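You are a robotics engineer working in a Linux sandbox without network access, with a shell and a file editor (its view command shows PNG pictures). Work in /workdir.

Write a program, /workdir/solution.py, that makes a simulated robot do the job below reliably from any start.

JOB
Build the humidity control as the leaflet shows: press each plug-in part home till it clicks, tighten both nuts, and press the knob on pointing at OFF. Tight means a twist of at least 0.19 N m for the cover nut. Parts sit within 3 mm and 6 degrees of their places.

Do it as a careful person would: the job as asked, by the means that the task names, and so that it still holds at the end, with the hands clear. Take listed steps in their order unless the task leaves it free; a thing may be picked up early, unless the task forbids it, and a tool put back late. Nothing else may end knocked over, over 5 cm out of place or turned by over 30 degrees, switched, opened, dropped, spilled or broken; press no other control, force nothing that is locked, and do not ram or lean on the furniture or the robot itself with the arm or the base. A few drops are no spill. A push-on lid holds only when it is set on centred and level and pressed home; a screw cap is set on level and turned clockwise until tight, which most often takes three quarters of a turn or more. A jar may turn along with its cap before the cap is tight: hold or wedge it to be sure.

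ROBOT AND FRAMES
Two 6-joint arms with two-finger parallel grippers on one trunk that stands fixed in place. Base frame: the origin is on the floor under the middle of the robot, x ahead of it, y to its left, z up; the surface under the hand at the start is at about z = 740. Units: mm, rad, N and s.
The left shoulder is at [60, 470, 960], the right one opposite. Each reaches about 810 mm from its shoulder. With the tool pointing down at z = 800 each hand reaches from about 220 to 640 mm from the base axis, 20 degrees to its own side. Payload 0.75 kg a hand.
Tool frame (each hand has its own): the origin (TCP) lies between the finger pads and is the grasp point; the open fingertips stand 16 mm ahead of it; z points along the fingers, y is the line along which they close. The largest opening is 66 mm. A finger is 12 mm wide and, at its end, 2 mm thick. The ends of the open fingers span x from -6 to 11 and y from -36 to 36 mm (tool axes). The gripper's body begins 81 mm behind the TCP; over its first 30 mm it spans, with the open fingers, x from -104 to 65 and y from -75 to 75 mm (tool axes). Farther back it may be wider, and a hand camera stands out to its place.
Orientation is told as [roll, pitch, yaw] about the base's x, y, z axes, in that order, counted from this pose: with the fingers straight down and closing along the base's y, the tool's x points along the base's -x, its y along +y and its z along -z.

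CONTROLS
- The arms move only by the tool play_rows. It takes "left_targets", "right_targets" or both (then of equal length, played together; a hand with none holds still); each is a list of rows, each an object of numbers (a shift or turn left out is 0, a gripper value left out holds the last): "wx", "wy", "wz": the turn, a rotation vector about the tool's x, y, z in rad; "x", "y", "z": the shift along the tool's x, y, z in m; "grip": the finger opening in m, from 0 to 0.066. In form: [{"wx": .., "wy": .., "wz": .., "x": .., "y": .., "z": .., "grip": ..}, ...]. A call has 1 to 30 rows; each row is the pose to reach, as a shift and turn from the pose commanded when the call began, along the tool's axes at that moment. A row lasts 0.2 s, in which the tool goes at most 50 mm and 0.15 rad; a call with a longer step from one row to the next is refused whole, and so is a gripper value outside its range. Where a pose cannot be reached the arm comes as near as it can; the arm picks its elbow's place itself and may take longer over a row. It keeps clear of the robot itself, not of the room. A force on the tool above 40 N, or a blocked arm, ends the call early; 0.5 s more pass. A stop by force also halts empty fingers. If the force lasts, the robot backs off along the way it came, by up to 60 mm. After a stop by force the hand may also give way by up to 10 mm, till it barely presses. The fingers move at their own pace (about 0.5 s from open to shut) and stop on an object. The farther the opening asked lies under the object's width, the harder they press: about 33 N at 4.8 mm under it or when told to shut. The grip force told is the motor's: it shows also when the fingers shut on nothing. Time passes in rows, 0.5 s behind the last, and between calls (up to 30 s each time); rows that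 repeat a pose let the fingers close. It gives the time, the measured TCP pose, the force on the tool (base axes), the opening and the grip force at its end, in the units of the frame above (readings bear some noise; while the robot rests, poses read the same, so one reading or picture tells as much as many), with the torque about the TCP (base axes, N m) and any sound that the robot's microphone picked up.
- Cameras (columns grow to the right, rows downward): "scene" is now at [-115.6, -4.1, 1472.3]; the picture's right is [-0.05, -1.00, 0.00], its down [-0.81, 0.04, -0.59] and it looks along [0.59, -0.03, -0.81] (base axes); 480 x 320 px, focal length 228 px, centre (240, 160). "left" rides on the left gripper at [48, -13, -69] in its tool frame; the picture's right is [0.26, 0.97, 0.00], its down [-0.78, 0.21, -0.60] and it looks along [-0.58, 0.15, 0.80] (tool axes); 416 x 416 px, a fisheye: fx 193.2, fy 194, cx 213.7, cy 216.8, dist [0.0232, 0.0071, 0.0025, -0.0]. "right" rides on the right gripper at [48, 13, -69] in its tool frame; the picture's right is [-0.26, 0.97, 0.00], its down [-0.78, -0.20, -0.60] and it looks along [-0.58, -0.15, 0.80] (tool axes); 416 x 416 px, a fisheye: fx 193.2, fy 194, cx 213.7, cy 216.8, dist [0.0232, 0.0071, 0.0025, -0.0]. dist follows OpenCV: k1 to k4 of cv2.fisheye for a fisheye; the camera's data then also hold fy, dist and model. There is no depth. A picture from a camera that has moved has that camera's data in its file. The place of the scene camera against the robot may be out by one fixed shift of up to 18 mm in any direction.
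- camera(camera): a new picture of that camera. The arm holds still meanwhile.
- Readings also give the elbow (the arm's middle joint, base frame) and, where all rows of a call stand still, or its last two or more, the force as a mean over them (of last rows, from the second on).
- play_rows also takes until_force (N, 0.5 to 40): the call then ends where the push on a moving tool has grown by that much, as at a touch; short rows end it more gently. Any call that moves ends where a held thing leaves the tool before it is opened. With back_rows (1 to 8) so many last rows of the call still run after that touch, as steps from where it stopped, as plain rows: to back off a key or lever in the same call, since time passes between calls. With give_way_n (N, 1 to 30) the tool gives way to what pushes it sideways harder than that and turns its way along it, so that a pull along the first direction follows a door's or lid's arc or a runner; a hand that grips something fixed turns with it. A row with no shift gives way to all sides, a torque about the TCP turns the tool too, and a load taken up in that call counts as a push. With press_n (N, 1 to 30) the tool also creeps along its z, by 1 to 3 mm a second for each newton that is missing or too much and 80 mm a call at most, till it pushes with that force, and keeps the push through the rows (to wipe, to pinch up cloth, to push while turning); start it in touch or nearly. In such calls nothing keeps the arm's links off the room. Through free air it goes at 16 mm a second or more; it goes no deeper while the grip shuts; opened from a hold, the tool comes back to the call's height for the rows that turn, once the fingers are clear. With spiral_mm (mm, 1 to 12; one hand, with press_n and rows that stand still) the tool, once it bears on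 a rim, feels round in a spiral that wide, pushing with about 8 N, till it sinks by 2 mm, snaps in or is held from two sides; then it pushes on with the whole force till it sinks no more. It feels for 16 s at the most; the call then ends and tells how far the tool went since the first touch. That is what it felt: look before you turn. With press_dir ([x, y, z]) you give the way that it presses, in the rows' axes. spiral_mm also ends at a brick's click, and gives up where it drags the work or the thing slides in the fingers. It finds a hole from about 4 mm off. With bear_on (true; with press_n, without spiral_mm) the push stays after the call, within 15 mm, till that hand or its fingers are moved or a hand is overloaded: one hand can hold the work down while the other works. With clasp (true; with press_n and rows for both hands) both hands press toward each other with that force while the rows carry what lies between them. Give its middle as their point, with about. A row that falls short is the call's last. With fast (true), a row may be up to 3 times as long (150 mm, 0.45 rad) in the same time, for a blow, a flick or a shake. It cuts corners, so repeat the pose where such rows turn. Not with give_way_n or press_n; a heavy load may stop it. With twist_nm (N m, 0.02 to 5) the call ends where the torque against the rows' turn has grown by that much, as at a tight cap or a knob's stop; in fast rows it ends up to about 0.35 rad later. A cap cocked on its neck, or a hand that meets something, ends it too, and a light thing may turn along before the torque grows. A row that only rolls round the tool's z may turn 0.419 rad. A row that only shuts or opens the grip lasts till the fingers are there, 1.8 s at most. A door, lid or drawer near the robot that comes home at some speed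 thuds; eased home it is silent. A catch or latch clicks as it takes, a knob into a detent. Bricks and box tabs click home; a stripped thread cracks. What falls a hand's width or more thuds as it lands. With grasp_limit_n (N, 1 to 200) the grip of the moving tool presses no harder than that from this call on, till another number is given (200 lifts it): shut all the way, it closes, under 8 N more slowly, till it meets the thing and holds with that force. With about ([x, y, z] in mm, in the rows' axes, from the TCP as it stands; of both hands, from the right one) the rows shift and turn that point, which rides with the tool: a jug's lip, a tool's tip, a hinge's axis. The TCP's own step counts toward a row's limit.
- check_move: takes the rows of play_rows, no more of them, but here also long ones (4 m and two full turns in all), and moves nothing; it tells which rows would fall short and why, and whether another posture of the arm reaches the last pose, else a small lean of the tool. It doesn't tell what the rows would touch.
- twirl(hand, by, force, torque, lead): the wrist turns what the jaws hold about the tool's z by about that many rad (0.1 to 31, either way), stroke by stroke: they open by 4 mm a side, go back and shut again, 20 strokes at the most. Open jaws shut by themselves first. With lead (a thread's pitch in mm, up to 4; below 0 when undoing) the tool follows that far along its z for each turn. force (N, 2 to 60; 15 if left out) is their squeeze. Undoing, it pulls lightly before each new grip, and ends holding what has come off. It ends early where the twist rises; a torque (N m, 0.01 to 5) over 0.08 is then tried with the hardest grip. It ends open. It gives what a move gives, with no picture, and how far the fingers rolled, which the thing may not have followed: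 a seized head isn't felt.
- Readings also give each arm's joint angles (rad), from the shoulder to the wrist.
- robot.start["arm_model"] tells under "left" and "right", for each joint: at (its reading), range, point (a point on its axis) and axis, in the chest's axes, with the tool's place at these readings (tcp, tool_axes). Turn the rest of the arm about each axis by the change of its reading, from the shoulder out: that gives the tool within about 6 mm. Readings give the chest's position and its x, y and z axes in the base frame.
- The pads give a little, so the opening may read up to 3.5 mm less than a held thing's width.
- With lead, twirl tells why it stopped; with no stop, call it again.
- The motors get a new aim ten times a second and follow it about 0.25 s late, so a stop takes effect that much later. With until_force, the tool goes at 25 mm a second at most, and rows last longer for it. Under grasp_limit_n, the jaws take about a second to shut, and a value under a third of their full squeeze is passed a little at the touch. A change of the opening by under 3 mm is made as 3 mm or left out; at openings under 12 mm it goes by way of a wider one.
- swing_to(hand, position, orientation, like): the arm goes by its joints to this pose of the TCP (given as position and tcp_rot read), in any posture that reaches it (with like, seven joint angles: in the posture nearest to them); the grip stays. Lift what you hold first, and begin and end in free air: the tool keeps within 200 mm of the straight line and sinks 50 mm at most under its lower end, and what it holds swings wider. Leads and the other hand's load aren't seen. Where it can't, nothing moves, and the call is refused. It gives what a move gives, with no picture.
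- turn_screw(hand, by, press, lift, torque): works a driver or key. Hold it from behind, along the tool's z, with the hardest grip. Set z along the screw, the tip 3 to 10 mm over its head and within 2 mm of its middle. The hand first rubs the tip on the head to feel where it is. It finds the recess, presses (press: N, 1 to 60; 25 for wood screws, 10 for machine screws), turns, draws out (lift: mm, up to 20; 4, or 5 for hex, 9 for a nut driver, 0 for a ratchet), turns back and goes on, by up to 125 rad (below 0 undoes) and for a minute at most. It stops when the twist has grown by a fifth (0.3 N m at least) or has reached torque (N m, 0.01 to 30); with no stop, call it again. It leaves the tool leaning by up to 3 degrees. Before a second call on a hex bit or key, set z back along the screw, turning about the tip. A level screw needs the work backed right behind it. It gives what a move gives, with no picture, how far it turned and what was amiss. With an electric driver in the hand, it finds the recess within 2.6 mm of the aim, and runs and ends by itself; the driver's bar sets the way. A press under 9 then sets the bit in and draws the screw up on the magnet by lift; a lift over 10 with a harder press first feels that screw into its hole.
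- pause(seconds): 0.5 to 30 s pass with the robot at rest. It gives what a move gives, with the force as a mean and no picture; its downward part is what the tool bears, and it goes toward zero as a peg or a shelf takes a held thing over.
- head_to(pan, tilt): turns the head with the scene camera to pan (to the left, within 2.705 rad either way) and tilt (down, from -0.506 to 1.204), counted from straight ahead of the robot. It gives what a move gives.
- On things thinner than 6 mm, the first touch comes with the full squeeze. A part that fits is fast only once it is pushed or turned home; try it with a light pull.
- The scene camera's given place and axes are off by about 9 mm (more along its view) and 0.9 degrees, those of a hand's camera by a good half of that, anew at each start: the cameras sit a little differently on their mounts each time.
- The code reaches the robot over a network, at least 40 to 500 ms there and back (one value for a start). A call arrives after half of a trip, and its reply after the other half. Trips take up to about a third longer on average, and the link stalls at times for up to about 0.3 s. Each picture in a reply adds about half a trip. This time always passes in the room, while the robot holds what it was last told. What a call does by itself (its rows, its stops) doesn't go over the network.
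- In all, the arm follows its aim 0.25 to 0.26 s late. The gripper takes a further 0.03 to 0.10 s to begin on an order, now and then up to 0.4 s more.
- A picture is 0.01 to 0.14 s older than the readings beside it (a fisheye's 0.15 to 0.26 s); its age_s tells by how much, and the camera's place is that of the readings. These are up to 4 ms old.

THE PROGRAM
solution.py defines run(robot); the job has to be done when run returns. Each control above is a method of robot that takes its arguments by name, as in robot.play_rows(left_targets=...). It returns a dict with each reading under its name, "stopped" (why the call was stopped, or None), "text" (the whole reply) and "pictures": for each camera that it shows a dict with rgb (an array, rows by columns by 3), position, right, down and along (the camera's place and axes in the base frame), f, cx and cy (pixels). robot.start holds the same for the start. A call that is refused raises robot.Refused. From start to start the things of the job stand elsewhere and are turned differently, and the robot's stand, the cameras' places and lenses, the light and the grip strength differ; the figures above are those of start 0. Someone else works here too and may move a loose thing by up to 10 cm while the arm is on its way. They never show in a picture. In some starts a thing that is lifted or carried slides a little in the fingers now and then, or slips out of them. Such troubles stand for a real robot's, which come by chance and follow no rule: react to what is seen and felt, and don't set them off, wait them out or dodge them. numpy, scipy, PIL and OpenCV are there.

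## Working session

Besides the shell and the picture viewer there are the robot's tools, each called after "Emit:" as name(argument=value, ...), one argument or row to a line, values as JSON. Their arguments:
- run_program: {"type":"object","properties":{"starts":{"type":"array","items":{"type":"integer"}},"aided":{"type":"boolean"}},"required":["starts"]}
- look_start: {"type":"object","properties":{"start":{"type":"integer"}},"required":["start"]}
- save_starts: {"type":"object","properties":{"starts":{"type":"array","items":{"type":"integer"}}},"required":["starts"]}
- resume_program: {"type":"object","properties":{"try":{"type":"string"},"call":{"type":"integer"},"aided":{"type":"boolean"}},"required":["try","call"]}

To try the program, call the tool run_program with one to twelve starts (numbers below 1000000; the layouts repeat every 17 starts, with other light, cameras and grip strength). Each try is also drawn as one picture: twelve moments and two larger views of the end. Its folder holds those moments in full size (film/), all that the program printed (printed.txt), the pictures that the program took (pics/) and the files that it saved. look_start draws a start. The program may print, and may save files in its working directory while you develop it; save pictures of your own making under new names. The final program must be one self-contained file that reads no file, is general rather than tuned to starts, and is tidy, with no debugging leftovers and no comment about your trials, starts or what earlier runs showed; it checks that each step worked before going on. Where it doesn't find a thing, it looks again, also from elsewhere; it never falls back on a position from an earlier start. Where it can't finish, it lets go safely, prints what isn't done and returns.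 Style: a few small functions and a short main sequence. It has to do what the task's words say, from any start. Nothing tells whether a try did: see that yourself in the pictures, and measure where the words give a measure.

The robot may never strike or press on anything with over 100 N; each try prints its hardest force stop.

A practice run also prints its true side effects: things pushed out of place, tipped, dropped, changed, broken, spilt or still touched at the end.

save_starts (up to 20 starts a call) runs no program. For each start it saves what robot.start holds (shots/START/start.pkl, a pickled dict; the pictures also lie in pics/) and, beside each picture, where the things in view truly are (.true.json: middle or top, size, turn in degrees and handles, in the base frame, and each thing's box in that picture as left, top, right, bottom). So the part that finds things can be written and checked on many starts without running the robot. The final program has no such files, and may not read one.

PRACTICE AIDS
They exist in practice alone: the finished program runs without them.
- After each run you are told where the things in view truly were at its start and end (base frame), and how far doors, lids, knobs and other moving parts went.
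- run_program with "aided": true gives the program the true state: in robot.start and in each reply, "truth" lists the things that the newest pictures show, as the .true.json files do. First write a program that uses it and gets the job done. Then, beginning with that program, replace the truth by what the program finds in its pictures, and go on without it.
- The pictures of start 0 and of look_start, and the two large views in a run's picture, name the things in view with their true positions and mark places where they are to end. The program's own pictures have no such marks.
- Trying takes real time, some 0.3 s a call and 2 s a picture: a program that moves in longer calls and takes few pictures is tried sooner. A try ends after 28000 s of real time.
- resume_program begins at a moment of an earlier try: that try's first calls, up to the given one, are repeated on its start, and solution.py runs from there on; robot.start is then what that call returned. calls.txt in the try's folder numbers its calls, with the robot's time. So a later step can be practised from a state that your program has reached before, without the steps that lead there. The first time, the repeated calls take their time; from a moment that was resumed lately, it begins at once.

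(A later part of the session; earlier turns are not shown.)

Emit:
resume_program(
  try="076_start1034",
  call=406,
  aided=true,
)

```text
start 1034: the program ran to its end; ended at 863 s after 61 calls; force stops 0; side effects: none; picture: runs/083_start1034/film.png
truly, at the start (base frame, mm): circuit board middle [540.0, 295.0, 796.0], turned -90.0 degrees; control cover middle [556.0, -290.0, 783.0], turned -64.0 degrees; plug-in relay middle [620.0, 161.0, 763.0], turned -31.0 degrees; plug-in relay middle [320.0, 127.0, 763.0], turned -175.0 degrees; purple fuse middle [455.0, 168.0, 756.0], turned 129.0 degrees; red fuse middle [418.0, 274.0, 756.0], turned 17.0 degrees; humidity sensor middle [417.0, 141.0, 759.0], turned 22.0 degrees; green terminal plug middle [334.0, -132.0, 758.0], turned -124.0 degrees; orange terminal plug middle [346.0, -85.0, 758.0], turned -99.0 degrees; blue terminal plug middle [333.0, -207.0, 758.0], turned 24.0 degrees; grey terminal plug middle [375.0, -100.0, 765.0], turned -90.0 degrees; cover nut middle [414.0, -350.0, 749.0], turned -178.0 degrees; cover nut middle [324.0, -277.0, 758.0], turned 169.0 degrees; control knob middle [381.0, 9.0, 762.0], turned 1.0 degrees; control kit board middle [470.0, 40.0, 750.0], turned -90.0 degrees; control case middle [515.0, 40.0, 787.0], turned -90.0 degrees
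truly, at the end (base frame, mm): circuit board middle [514.0, 39.0, 800.0], turned -90.0 degrees; control cover middle [556.0, -290.0, 783.0], turned -64.0 degrees; plug-in relay middle [550.0, -13.0, 786.0], turned -90.0 degrees; plug-in relay middle [550.0, 34.0, 786.0], turned 89.0 degrees; purple fuse middle [512.0, 99.0, 780.0], turned 89.0 degrees; red fuse middle [512.0, 69.0, 780.0], turned 89.0 degrees; humidity sensor middle [510.0, -9.0, 784.0], turned 90.0 degrees; green terminal plug middle [334.0, -132.0, 758.0], turned -124.0 degrees; orange terminal plug middle [346.0, -86.0, 758.0], turned -99.0 degrees; blue terminal plug middle [333.0, -208.0, 758.0], turned 24.0 degrees; grey terminal plug middle [375.0, -100.0, 765.0], turned -90.0 degrees; cover nut middle [324.0, -277.0, 758.0], turned 169.0 degrees; control knob middle [381.0, 9.0, 762.0], turned 1.0 degrees; control case middle [515.0, 39.0, 787.0], turned -90.0 degrees; control kit board middle [470.0, 40.0, 750.0], turned -90.0 degrees; humidity control leaflet middle [793.0, 122.0, 873.0], turned -97.0 degrees
found 0.0 [0. 0. 0.] True
refit 0.9 7.8 [-0.01 -0.13  0.99] [0.7 0.1 1.1] False [([551.0, -15.0, 787.0], 8)]
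right 9 [0. 0. 0.] [ 77.9 -63.6  64.7] [ 2.   1.1 14.3] 
right 15 [0. 0. 0.] [ 77.8 -63.8  64.7] [ 0.2  0.4 18.7] 
right 24 [0. 0. 0.] [ 77.8 -64.3  64.4] [-0.3 -0.  26.1] 
right 33 [0. 0. 0.] [ 78.  -64.5  64.1] [ 8.5  7.4 36.6] 
right 27 [0.8 6.  0. ] [ 77.7 -64.3  64.1] [-1.4 -4.9 30.2] 
right 28 [1.3 9.9 0. ] [ 76.3 -61.1  64. ] [ 3.5 -2.5 27.6] snap
right 0 0 [ 75.6 -60.5  65.5] [-5.3 -4.7 -0.1] snap
refit 0.88 2.3 [-0.03 -0.02  1.  ] [ 0.4 -0.1 -0.1] True [([550.0, -13.0, 786.0], 2)]
True
```

```bash
cd /workdir; cat $(ls -d runs/08*_start1034 | tail -1)/printed.txt
```

```text
found 0.0 [0. 0. 0.] True
refit 0.9 7.8 [-0.01 -0.13  0.99] [0.7 0.1 1.1] False [([551.0, -15.0, 787.0], 8)]
right 9 [0. 0. 0.] [ 77.9 -63.6  64.7] [ 2.   1.1 14.3] 
right 15 [0. 0. 0.] [ 77.8 -63.8  64.7] [ 0.2  0.4 18.7] 
right 24 [0. 0. 0.] [ 77.8 -64.3  64.4] [-0.3 -0.  26.1] 
right 33 [0. 0. 0.] [ 78.  -64.5  64.1] [ 8.5  7.4 36.6] 
right 27 [0.8 6.  0. ] [ 77.7 -64.3  64.1] [-1.4 -4.9 30.2] 
right 28 [1.3 9.9 0. ] [ 76.3 -61.1  64. ] [ 3.5 -2.5 27.6] snap
right 0 0 [ 75.6 -60.5  65.5] [-5.3 -4.7 -0.1] snap
refit 0.88 2.3 [-0.03 -0.02  1.  ] [ 0.4 -0.1 -0.1] True [([550.0, -13.0, 786.0], 2)]
True
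```

```bash
cd /workdir; cat src/[a-k]_*.py > solution.py; cp solution.py bak/solution_084.py; cp -r src bak/src_084; awk 'length>120' solution.py; python -c "
import runpy; m=runpy.run_path('solution.py'); print('run' in m)"; grep -n "open(\|pickle\|truth" solution.py
```

```text
True
```

Emit:
run_program(
  starts=[1190,1192,1194,1195,1197,1200,1202,1204,1205,1206],
  aided=false,
)

```text
start 1190: the program ran to its end; ended at 1849 s after 1002 calls; force stops 0; side effects: none; picture: runs/084_start1190/film.png
truly, at the start (base frame, mm): circuit board middle [540.0, 295.0, 796.0], turned -90.0 degrees; control cover middle [599.0, -290.0, 781.0], turned 6.0 degrees; plug-in relay middle [330.0, 274.0, 763.0], turned 74.0 degrees; plug-in relay middle [403.0, 250.0, 763.0], turned 20.0 degrees; purple fuse middle [375.0, 185.0, 764.0], turned -90.0 degrees; red fuse middle [416.0, 403.0, 756.0], turned 2.0 degrees; humidity sensor middle [392.0, -7.0, 759.0], turned -146.0 degrees; green terminal plug middle [320.0, -180.0, 758.0], turned -120.0 degrees; orange terminal plug middle [340.0, -30.0, 758.0], turned 19.0 degrees; blue terminal plug middle [409.0, -249.0, 758.0], turned -117.0 degrees; grey terminal plug middle [404.0, -98.0, 758.0], turned 60.0 degrees; cover nut middle [424.0, -318.0, 758.0], turned 8.0 degrees; cover nut middle [276.0, -300.0, 746.0], turned 165.0 degrees; control knob middle [358.0, 70.0, 762.0], turned -96.0 degrees; control kit board middle [470.0, 40.0, 750.0], turned -90.0 degrees; control case middle [515.0, 40.0, 787.0], turned -90.0 degrees
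truly, at the end (base frame, mm): control cover middle [515.0, 39.0, 791.0], turned -90.0 degrees; cover nut middle [515.0, -47.0, 817.0], turned -129.0 degrees; cover nut middle [515.0, 125.0, 817.0], turned -163.0 degrees; control knob middle [514.0, 40.0, 834.0], turned -90.0 degrees
circuit board: the circuit board slid in the fingers
circuit board: done
red fuse: done
purple fuse: done
sensor: done
first relay: done
second relay: the second relay did not go in
second relay: done
green plug: done
orange plug: done
blue plug: done
grey plug: done
cover: done
left nut: done
right nut: done
knob: done
The humidity control is built.

start 1192: the program ran to its end; ended at 1585 s after 1001 calls; force stops 0; side effects: none; picture: runs/084_start1192/film.png
truly, at the start (base frame, mm): circuit board middle [590.0, 195.0, 796.0], turned -90.0 degrees; control cover middle [557.0, -296.0, 783.0], turned -90.0 degrees; plug-in relay middle [486.0, 129.0, 763.0], turned 50.0 degrees; plug-in relay middle [501.0, 251.0, 763.0], turned -92.0 degrees; purple fuse middle [429.0, 51.0, 756.0], turned -179.0 degrees; red fuse middle [373.0, 207.0, 756.0], turned -33.0 degrees; humidity sensor middle [449.0, -3.0, 759.0], turned -45.0 degrees; green terminal plug middle [389.0, -237.0, 758.0], turned -90.0 degrees; orange terminal plug middle [369.0, -93.0, 758.0], turned -171.0 degrees; blue terminal plug middle [412.0, -354.0, 758.0], turned -23.0 degrees; grey terminal plug middle [377.0, -129.0, 758.0], turned -5.0 degrees; cover nut middle [455.0, -406.0, 758.0], turned -113.0 degrees; cover nut middle [405.0, -385.0, 758.0], turned -90.0 degrees; control knob middle [425.0, -60.0, 762.0], turned -20.0 degrees; control kit board middle [520.0, -60.0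, 750.0], turned -90.0 degrees; control case middle [565.0, -60.0, 787.0], turned -90.0 degrees
truly, at the end (base frame, mm): circuit board middle [564.0, -60.0, 800.0], turned -90.0 degrees; control cover middle [565.0, -60.0, 791.0], turned -90.0 degrees; cover nut middle [565.0, 26.0, 817.0], turned 150.0 degrees; control knob middle [564.0, -60.0, 834.0], turned -89.0 degrees
circuit board: done
red fuse: done
purple fuse: done
sensor: the sensor is not where it was
sensor: done
first relay: done
second relay: done
green plug: done
orange plug: done
blue plug: done
grey plug: done
cover: done
left nut: done
right nut: done
knob: done
The humidity control is built.

start 1194: the program ran to its end; ended at 1827 s after 1129 calls; force stops 0; side effects: none; picture: runs/084_start1194/film.png
truly, at the start (base frame, mm): circuit board middle [540.0, 195.0, 796.0], turned -90.0 degrees; control cover middle [540.0, -315.0, 783.0], turned -90.0 degrees; plug-in relay middle [378.0, 304.0, 763.0], turned 33.0 degrees; plug-in relay middle [645.0, 213.0, 757.0], turned -7.0 degrees; purple fuse middle [436.0, 68.0, 756.0], turned 12.0 degrees; red fuse middle [444.0, 170.0, 756.0], turned -133.0 degrees; humidity sensor middle [404.0, 30.0, 759.0], turned -79.0 degrees; green terminal plug middle [340.0, -203.0, 758.0], turned 173.0 degrees; orange terminal plug middle [327.0, -92.0, 758.0], turned -95.0 degrees; blue terminal plug middle [314.0, -320.0, 758.0], turned 18.0 degrees; grey terminal plug middle [333.0, -155.0, 758.0], turned 123.0 degrees; cover nut middle [430.0, -418.0, 758.0], turned 25.0 degrees; cover nut middle [313.0, -416.0, 758.0], turned -122.0 degrees; control knob middle [375.0, -60.0, 762.0], turned -20.0 degrees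; control kit board middle [470.0, -60.0, 750.0], turned -90.0 degrees; control case middle [515.0, -60.0, 787.0], turned -90.0 degrees
truly, at the end (base frame, mm): circuit board middle [516.0, -61.0, 800.0], turned -90.0 degrees; control cover middle [517.0, -60.0, 791.0], turned -90.0 degrees; cover nut middle [517.0, -146.0, 817.0], turned 32.0 degrees; cover nut middle [517.0, 26.0, 817.0], turned 81.0 degrees; control knob middle [516.0, -61.0, 834.0], turned -92.0 degrees
circuit board: done
red fuse: done
purple fuse: done
sensor: done
first relay: done
second relay: done
green plug: done
orange plug: done
blue plug: done
grey plug: done
cover: done
left nut: done
right nut: done
knob: done
The humidity control is built.

start 1195: the program ran to its end; ended at 2228 s after 1434 calls; force stops 0; side effects: none; picture: runs/084_start1195/film.png
truly, at the start (base frame, mm): circuit board middle [590.0, 245.0, 796.0], turned -90.0 degrees; control cover middle [613.0, -366.0, 782.0], turned 160.0 degrees; plug-in relay middle [464.0, 283.0, 763.0], turned 63.0 degrees; plug-in relay middle [329.0, 239.0, 754.0], turned 173.0 degrees; purple fuse middle [410.0, 104.0, 756.0], turned -159.0 degrees; red fuse middle [616.0, 119.0, 756.0], turned 19.0 degrees; humidity sensor middle [467.0, 87.0, 759.0], turned 30.0 degrees; green terminal plug middle [350.0, -171.0, 753.0], turned -169.0 degrees; orange terminal plug middle [425.0, -90.0, 765.0], turned -90.0 degrees; blue terminal plug middle [399.0, -246.0, 758.0], turned 145.0 degrees; grey terminal plug middle [425.0, -150.0, 765.0], turned -90.0 degrees; cover nut middle [465.0, -335.0, 758.0], turned -90.0 degrees; cover nut middle [418.0, -365.0, 758.0], turned 75.0 degrees;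 control knob middle [443.0, 22.0, 762.0], turned 106.0 degrees; control kit board middle [520.0, -10.0, 750.0], turned -90.0 degrees; control case middle [565.0, -10.0, 787.0], turned -90.0 degrees
truly, at the end (base frame, mm): control cover middle [565.0, -10.0, 791.0], turned -90.0 degrees; cover nut middle [566.0, -96.0, 817.0], turned -58.0 degrees; cover nut middle [565.0, 76.0, 817.0], turned -27.0 degrees; control knob middle [565.0, -9.0, 834.0], turned -91.0 degrees
circuit board: done
red fuse: done
purple fuse: the purple fuse is not where it was
purple fuse: the purple fuse slid in the fingers
purple fuse: done
sensor: done
first relay: done
second relay: done
green plug: done
orange plug: done
blue plug: done
grey plug: the grey plug did not click
grey plug: done
cover: done
left nut: done
right nut: done
knob: done
The humidity control is built.

start 1197: the program ran to its end; ended at 2335 s after 1349 calls; force stops 0; side effects: none; picture: runs/084_start1197/film.png
truly, at the start (base frame, mm): circuit board middle [590.0, 295.0, 796.0], turned -90.0 degrees; control cover middle [620.0, -240.0, 783.0], turned 86.0 degrees; plug-in relay middle [370.0, 448.0, 757.0], turned 80.0 degrees; plug-in relay middle [496.0, 368.0, 763.0], turned -71.0 degrees; purple fuse middle [416.0, 157.0, 756.0], turned 99.0 degrees; red fuse middle [522.0, 441.0, 744.0], turned 157.0 degrees; humidity sensor middle [455.0, 86.0, 759.0], turned 158.0 degrees; green terminal plug middle [372.0, -176.0, 758.0], turned -66.0 degrees; orange terminal plug middle [352.0, -25.0, 754.0], turned 54.0 degrees; blue terminal plug middle [393.0, -231.0, 758.0], turned 107.0 degrees; grey terminal plug middle [374.0, -93.0, 758.0], turned -102.0 degrees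; cover nut middle [470.0, -250.0, 758.0], turned 91.0 degrees; cover nut middle [355.0, -358.0, 747.0], turned -90.0 degrees; control knob middle [446.0, 20.0, 762.0], turned -85.0 degrees; control kit board middle [520.0, 40.0, 750.0], turned -90.0 degrees; control case middle [565.0, 40.0, 787.0], turned -90.0 degrees
truly, at the end (base frame, mm): control cover middle [566.0, 40.0, 791.0], turned -90.0 degrees; cover nut middle [566.0, -46.0, 817.0], turned -21.0 degrees; cover nut middle [565.0, 126.0, 817.0], turned -19.0 degrees; control knob middle [565.0, 40.0, 834.0], turned -90.0 degrees
circuit board: done
red fuse: done
purple fuse: done
sensor: done
first relay: the first relay is not where it was
first relay: done
second relay: done
green plug: done
orange plug: done
blue plug: done
grey plug: done
cover: the right arm was stopped: stopped in row 9 (right hand): the held thing left the tool; the commanded pose is now the measured one
cover: done
left nut: the left nut did not go in
left nut: done
right nut: done
knob: done
The humidity control is built.

start 1200: the program ran to its end; ended at 1913 s after 1218 calls; force stops 0; side effects: none; picture: runs/084_start1200/film.png
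truly, at the start (base frame, mm): circuit board middle [540.0, 245.0, 796.0], turned -90.0 degrees; control cover middle [529.0, -389.0, 783.0], turned 91.0 degrees; plug-in relay middle [430.0, 358.0, 763.0], turned 36.0 degrees; plug-in relay middle [413.0, 227.0, 763.0], turned 86.0 degrees; purple fuse middle [416.0, 58.0, 756.0], turned -54.0 degrees; red fuse middle [295.0, 255.0, 744.0], turned -45.0 degrees; humidity sensor middle [422.0, 105.0, 759.0], turned 57.0 degrees; green terminal plug middle [325.0, -207.0, 758.0], turned 57.0 degrees; orange terminal plug middle [335.0, -64.0, 758.0], turned -67.0 degrees; blue terminal plug middle [375.0, -270.0, 765.0], turned -90.0 degrees; grey terminal plug middle [375.0, -150.0, 765.0], turned -90.0 degrees; cover nut middle [415.0, -335.0, 758.0], turned -90.0 degrees; cover nut middle [300.0, -399.0, 747.0], turned -43.0 degrees; control knob middle [387.0, -3.0, 762.0], turned 75.0 degrees; control kit board middle [470.0, -10.0, 750.0], turned -90.0 degrees; control case middle [515.0, -10.0, 787.0], turned -90.0 degrees
truly, at the end (base frame, mm): control cover middle [515.0, -10.0, 791.0], turned -90.0 degrees; cover nut middle [514.0, -96.0, 817.0], turned -163.0 degrees; cover nut middle [515.0, 76.0, 817.0], turned -103.0 degrees; control knob middle [515.0, -10.0, 834.0], turned -90.0 degrees
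circuit board: done
red fuse: done
purple fuse: done
sensor: done
first relay: done
second relay: done
green plug: done
orange plug: done
blue plug: done
grey plug: the grey plug slid in the fingers
grey plug: done
cover: done
left nut: done
right nut: the right arm was stopped: stopped in row 6 (right hand): the held thing left the tool; the commanded pose is now the measured one
right nut: the right arm was stopped: stopped in row 4 (right hand): the held thing left the tool; the commanded pose is now the measured one
right nut: the right arm was stopped: stopped in row 4 (right hand): the held thing left the tool; the commanded pose is now the measured one
right nut: done
knob: done
The humidity control is built.

start 1202: the program ran to its end; ended at 1354 s after 885 calls; force stops 0; side effects: none; picture: runs/084_start1202/film.png
truly, at the start (base frame, mm): circuit board middle [540.0, 295.0, 796.0], turned -90.0 degrees; control cover middle [540.0, -215.0, 783.0], turned -90.0 degrees; plug-in relay middle [293.0, 440.0, 754.0], turned 143.0 degrees; plug-in relay middle [327.0, 120.0, 763.0], turned 107.0 degrees; purple fuse middle [394.0, 173.0, 764.0], turned -8.0 degrees; red fuse middle [330.0, 22.0, 756.0], turned -44.0 degrees; humidity sensor middle [428.0, 175.0, 759.0], turned 92.0 degrees; green terminal plug middle [375.0, -160.0, 765.0], turned -90.0 degrees; orange terminal plug middle [344.0, -35.0, 758.0], turned -118.0 degrees; blue terminal plug middle [339.0, -231.0, 758.0], turned 64.0 degrees; grey terminal plug middle [343.0, -104.0, 758.0], turned 119.0 degrees; cover nut middle [406.0, -316.0, 758.0], turned -97.0 degrees; cover nut middle [312.0, -310.0, 758.0], turned -96.0 degrees; control knob middle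 [375.0, 40.0, 762.0], turned -20.0 degrees; control kit board middle [470.0, 40.0, 750.0], turned -90.0 degrees; control case middle [515.0, 40.0, 787.0], turned -90.0 degrees
truly, at the end (base frame, mm): control cover middle [516.0, 40.0, 791.0], turned -90.0 degrees; cover nut middle [516.0, 126.0, 817.0], turned 169.0 degrees; cover nut middle [516.0, -46.0, 817.0], turned 34.0 degrees; control knob middle [516.0, 40.0, 834.0], turned -89.0 degrees
circuit board: done
red fuse: done
purple fuse: done
sensor: done
first relay: done
second relay: done
green plug: done
orange plug: done
blue plug: done
grey plug: done
cover: done
left nut: done
right nut: done
knob: the knob is not where it was
knob: done
The humidity control is built.

start 1204: the program ran to its end; ended at 1795 s after 1097 calls; force stops 0; side effects: none; picture: runs/084_start1204/film.png
truly, at the start (base frame, mm): circuit board middle [540.0, 295.0, 796.0], turned -90.0 degrees; control cover middle [556.0, -290.0, 783.0], turned -64.0 degrees; plug-in relay middle [620.0, 161.0, 763.0], turned -31.0 degrees; plug-in relay middle [320.0, 127.0, 763.0], turned -175.0 degrees; purple fuse middle [455.0, 168.0, 756.0], turned 129.0 degrees; red fuse middle [418.0, 274.0, 756.0], turned 17.0 degrees; humidity sensor middle [417.0, 141.0, 759.0], turned 22.0 degrees; green terminal plug middle [334.0, -132.0, 758.0], turned -124.0 degrees; orange terminal plug middle [346.0, -85.0, 758.0], turned -99.0 degrees; blue terminal plug middle [333.0, -207.0, 758.0], turned 24.0 degrees; grey terminal plug middle [375.0, -100.0, 765.0], turned -90.0 degrees; cover nut middle [414.0, -350.0, 749.0], turned -178.0 degrees; cover nut middle [324.0, -277.0, 758.0], turned 169.0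 degrees; control knob middle [381.0, 9.0, 762.0], turned 1.0 degrees; control kit board middle [470.0, 40.0, 750.0], turned -90.0 degrees; control case middle [515.0, 40.0, 787.0], turned -90.0 degrees
truly, at the end (base frame, mm): circuit board middle [516.0, 39.0, 800.0], turned -90.0 degrees; control cover middle [556.0, -291.0, 783.0], turned -64.0 degrees; plug-in relay middle [552.0, -13.0, 787.0], turned -91.0 degrees; plug-in relay middle [552.0, 33.0, 786.0], turned 88.0 degrees; purple fuse middle [514.0, 99.0, 780.0], turned 90.0 degrees; red fuse middle [514.0, 69.0, 780.0], turned 88.0 degrees; humidity sensor middle [511.0, -9.0, 784.0], turned 90.0 degrees; green terminal plug middle [473.0, 99.0, 782.0], turned 89.0 degrees; orange terminal plug middle [473.0, 59.0, 781.0], turned 89.0 degrees; blue terminal plug middle [333.0, -208.0, 758.0], turned 24.0 degrees; grey terminal plug middle [375.0, -101.0, 765.0], turned -90.0 degrees; cover nut middle [414.0, -352.0, 749.0], turned -177.0 degrees; cover nut middle [324.0, -278.0, 758.0], turned 169.0 degrees; control knob middle [381.0, 8.0, 762.0], turned 1.0 degrees
circuit board: done
red fuse: done
purple fuse: done
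sensor: done
first relay: the first relay slid in the fingers
first relay: the first relay slid in the fingers
first relay: done
second relay: the second relay did not click
second relay: the second relay slid in the fingers
second relay: done
green plug: the green plug is not where it was
green plug: done
orange plug: the orange plug did not click
orange plug: the orange plug did not click
orange plug: the orange plug did not click
orange plug: the orange plug did not click
orange plug: the orange plug did not click
orange plug: the orange plug did not click
orange plug: the orange plug did not click
orange plug: the orange plug did not click
orange plug: the orange plug did not click
orange plug: the orange plug did not click
Not done: orange plug, blue plug, grey plug, cover, left nut, right nut, knob

start 1205: the program ran to its end; ended at 2217 s after 1416 calls; force stops 1, the hardest at 43 N; side effects: none; picture: runs/084_start1205/film.png
truly, at the start (base frame, mm): circuit board middle [590.0, 145.0, 796.0], turned -90.0 degrees; control cover middle [590.0, -365.0, 783.0], turned -90.0 degrees; plug-in relay middle [496.0, 176.0, 763.0], turned 116.0 degrees; plug-in relay middle [496.0, 287.0, 757.0], turned 112.0 degrees; purple fuse middle [548.0, 25.0, 756.0], turned -134.0 degrees; red fuse middle [657.0, -58.0, 756.0], turned 9.0 degrees; humidity sensor middle [473.0, 10.0, 759.0], turned 58.0 degrees; green terminal plug middle [400.0, -334.0, 758.0], turned 111.0 degrees; orange terminal plug middle [381.0, -179.0, 758.0], turned -132.0 degrees; blue terminal plug middle [451.0, -353.0, 758.0], turned -4.0 degrees; grey terminal plug middle [381.0, -257.0, 758.0], turned 19.0 degrees; cover nut middle [465.0, -402.0, 758.0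], turned 127.0 degrees; cover nut middle [438.0, -477.0, 758.0], turned 162.0 degrees; control knob middle [425.0, -110.0, 762.0], turned -20.0 degrees; control kit board middle [520.0, -110.0, 750.0], turned -90.0 degrees; control case middle [565.0, -110.0, 787.0], turned -90.0 degrees
truly, at the end (base frame, mm): circuit board middle [564.0, -110.0, 800.0], turned -90.0 degrees; control cover middle [565.0, -110.0, 791.0], turned -90.0 degrees; plug-in relay middle [600.0, -163.0, 786.0], turned 91.0 degrees; plug-in relay middle [600.0, -116.0, 786.0], turned -90.0 degrees; purple fuse middle [562.0, -51.0, 780.0], turned 91.0 degrees; red fuse middle [562.0, -81.0, 780.0], turned 89.0 degrees; humidity sensor middle [560.0, -158.0, 784.0], turned 91.0 degrees; green terminal plug middle [521.0, -50.0, 781.0], turned 91.0 degrees; orange terminal plug middle [521.0, -91.0, 781.0], turned 91.0 degrees; blue terminal plug middle [521.0, -131.0, 782.0], turned 91.0 degrees; grey terminal plug middle [521.0, -171.0, 781.0], turned 91.0 degrees; cover nut middle [564.0, -196.0, 817.0], turned 158.0 degrees; cover nut middle [565.0, -24.0, 817.0], turned 43.0 degrees; control knob middle [564.0, -110.0, 834.0], turned -89.0 degrees
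circuit board: done
red fuse: done
purple fuse: done
sensor: done
first relay: done
second relay: done
green plug: done
orange plug: done
blue plug: done
grey plug: done
cover: the fingers missed the cover
cover: done
left nut: done
right nut: done
knob: done
The humidity control is built.

start 1206: the program ran to its end; ended at 1903 s after 1023 calls; force stops 0; side effects: none; picture: runs/084_start1206/film.png
truly, at the start (base frame, mm): circuit board middle [540.0, 195.0, 796.0], turned -90.0 degrees; control cover middle [566.0, -323.0, 783.0], turned 86.0 degrees; plug-in relay middle [332.0, 187.0, 763.0], turned 33.0 degrees; plug-in relay middle [381.0, 296.0, 763.0], turned 3.0 degrees; purple fuse middle [428.0, -60.0, 756.0], turned -59.0 degrees; red fuse middle [437.0, 273.0, 756.0], turned 157.0 degrees; humidity sensor middle [403.0, 65.0, 759.0], turned -81.0 degrees; green terminal plug middle [318.0, -285.0, 758.0], turned -13.0 degrees; orange terminal plug middle [326.0, -128.0, 758.0], turned 66.0 degrees; blue terminal plug middle [400.0, -309.0, 758.0], turned -97.0 degrees; grey terminal plug middle [335.0, -241.0, 758.0], turned -91.0 degrees; cover nut middle [439.0, -453.0, 747.0], turned 100.0 degrees; cover nut middle [297.0, -385.0, 749.0], turned 0.0 degrees; control knob middle [375.0, -60.0, 762.0], turned -20.0 degrees; control kit board middle [470.0, -60.0, 750.0], turned -90.0 degrees; control case middle [515.0, -60.0, 787.0], turned -90.0 degrees
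truly, at the end (base frame, mm): circuit board middle [515.0, -61.0, 800.0], turned -90.0 degrees; control cover middle [516.0, -60.0, 791.0], turned -90.0 degrees; cover nut middle [516.0, -146.0, 817.0], turned 0.0 degrees; cover nut middle [516.0, 26.0, 817.0], turned 178.0 degrees; control knob middle [515.0, -61.0, 834.0], turned -89.0 degrees
circuit board: done
red fuse: done
purple fuse: done
sensor: done
first relay: done
second relay: done
green plug: done
orange plug: done
blue plug: done
grey plug: the right arm fell short
grey plug: done
cover: done
left nut: done
right nut: done
knob: done
The humidity control is built.
```

```bash
cd /workdir; ls runs | tail -10; cat dev/fin.py
```

```text
084_start1190
084_start1192
084_start1194
084_start1195
084_start1197
084_start1200
084_start1202
084_start1204
084_start1205
084_start1206
import sys,glob,cv2,json,numpy as np
from u import *
ims=[]
for d in sorted(glob.glob(f'/workdir/runs/{sys.argv[1]}_start*')):
    fs=sorted(glob.glob(d+'/pics/*.png'),key=lambda f:int(f.split('/')[-1].split('_')[0]))
    im=cv2.imread(fs[-2])[:,:,::-1]
    ims.append(label(cv2.resize(im[60:260,88:338],(400,320),interpolation=cv2.INTER_CUBIC),d.split('start')[1]))
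save('a',grid(ims,4))
```

```bash
cd /workdir/dev; python fin.py 084; cd ..; cmp solution.py bak/solution_084.py && cmp solution.py runs/084_start1190/solution.py && echo same
```

```text
same
```

View /workdir/v/a.png

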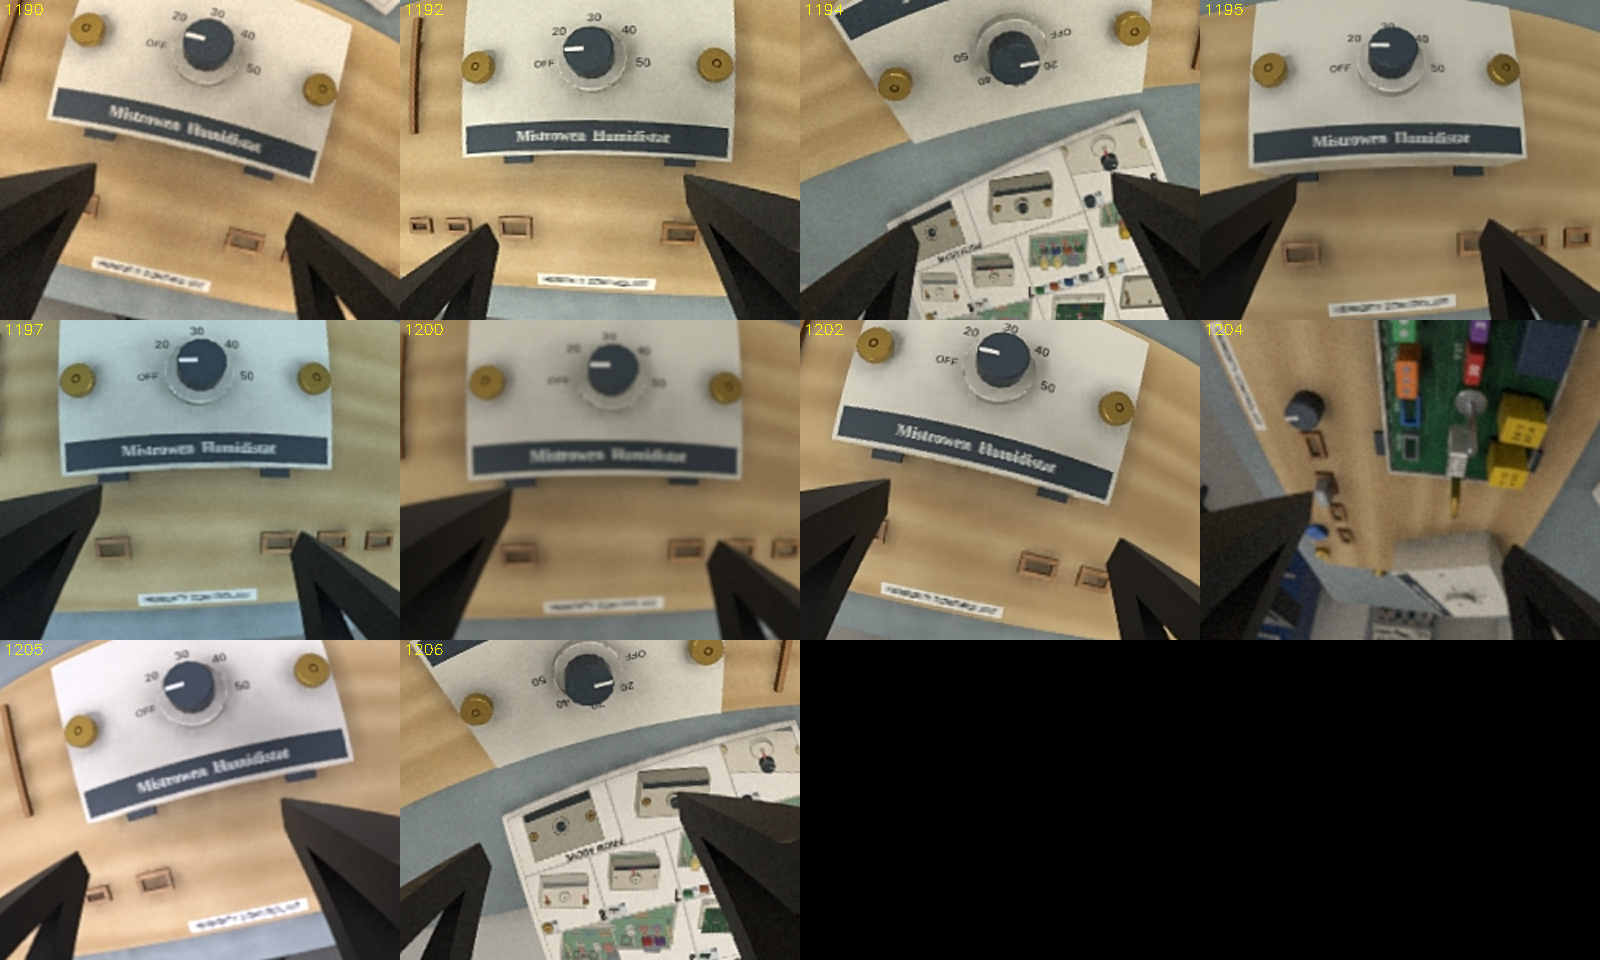

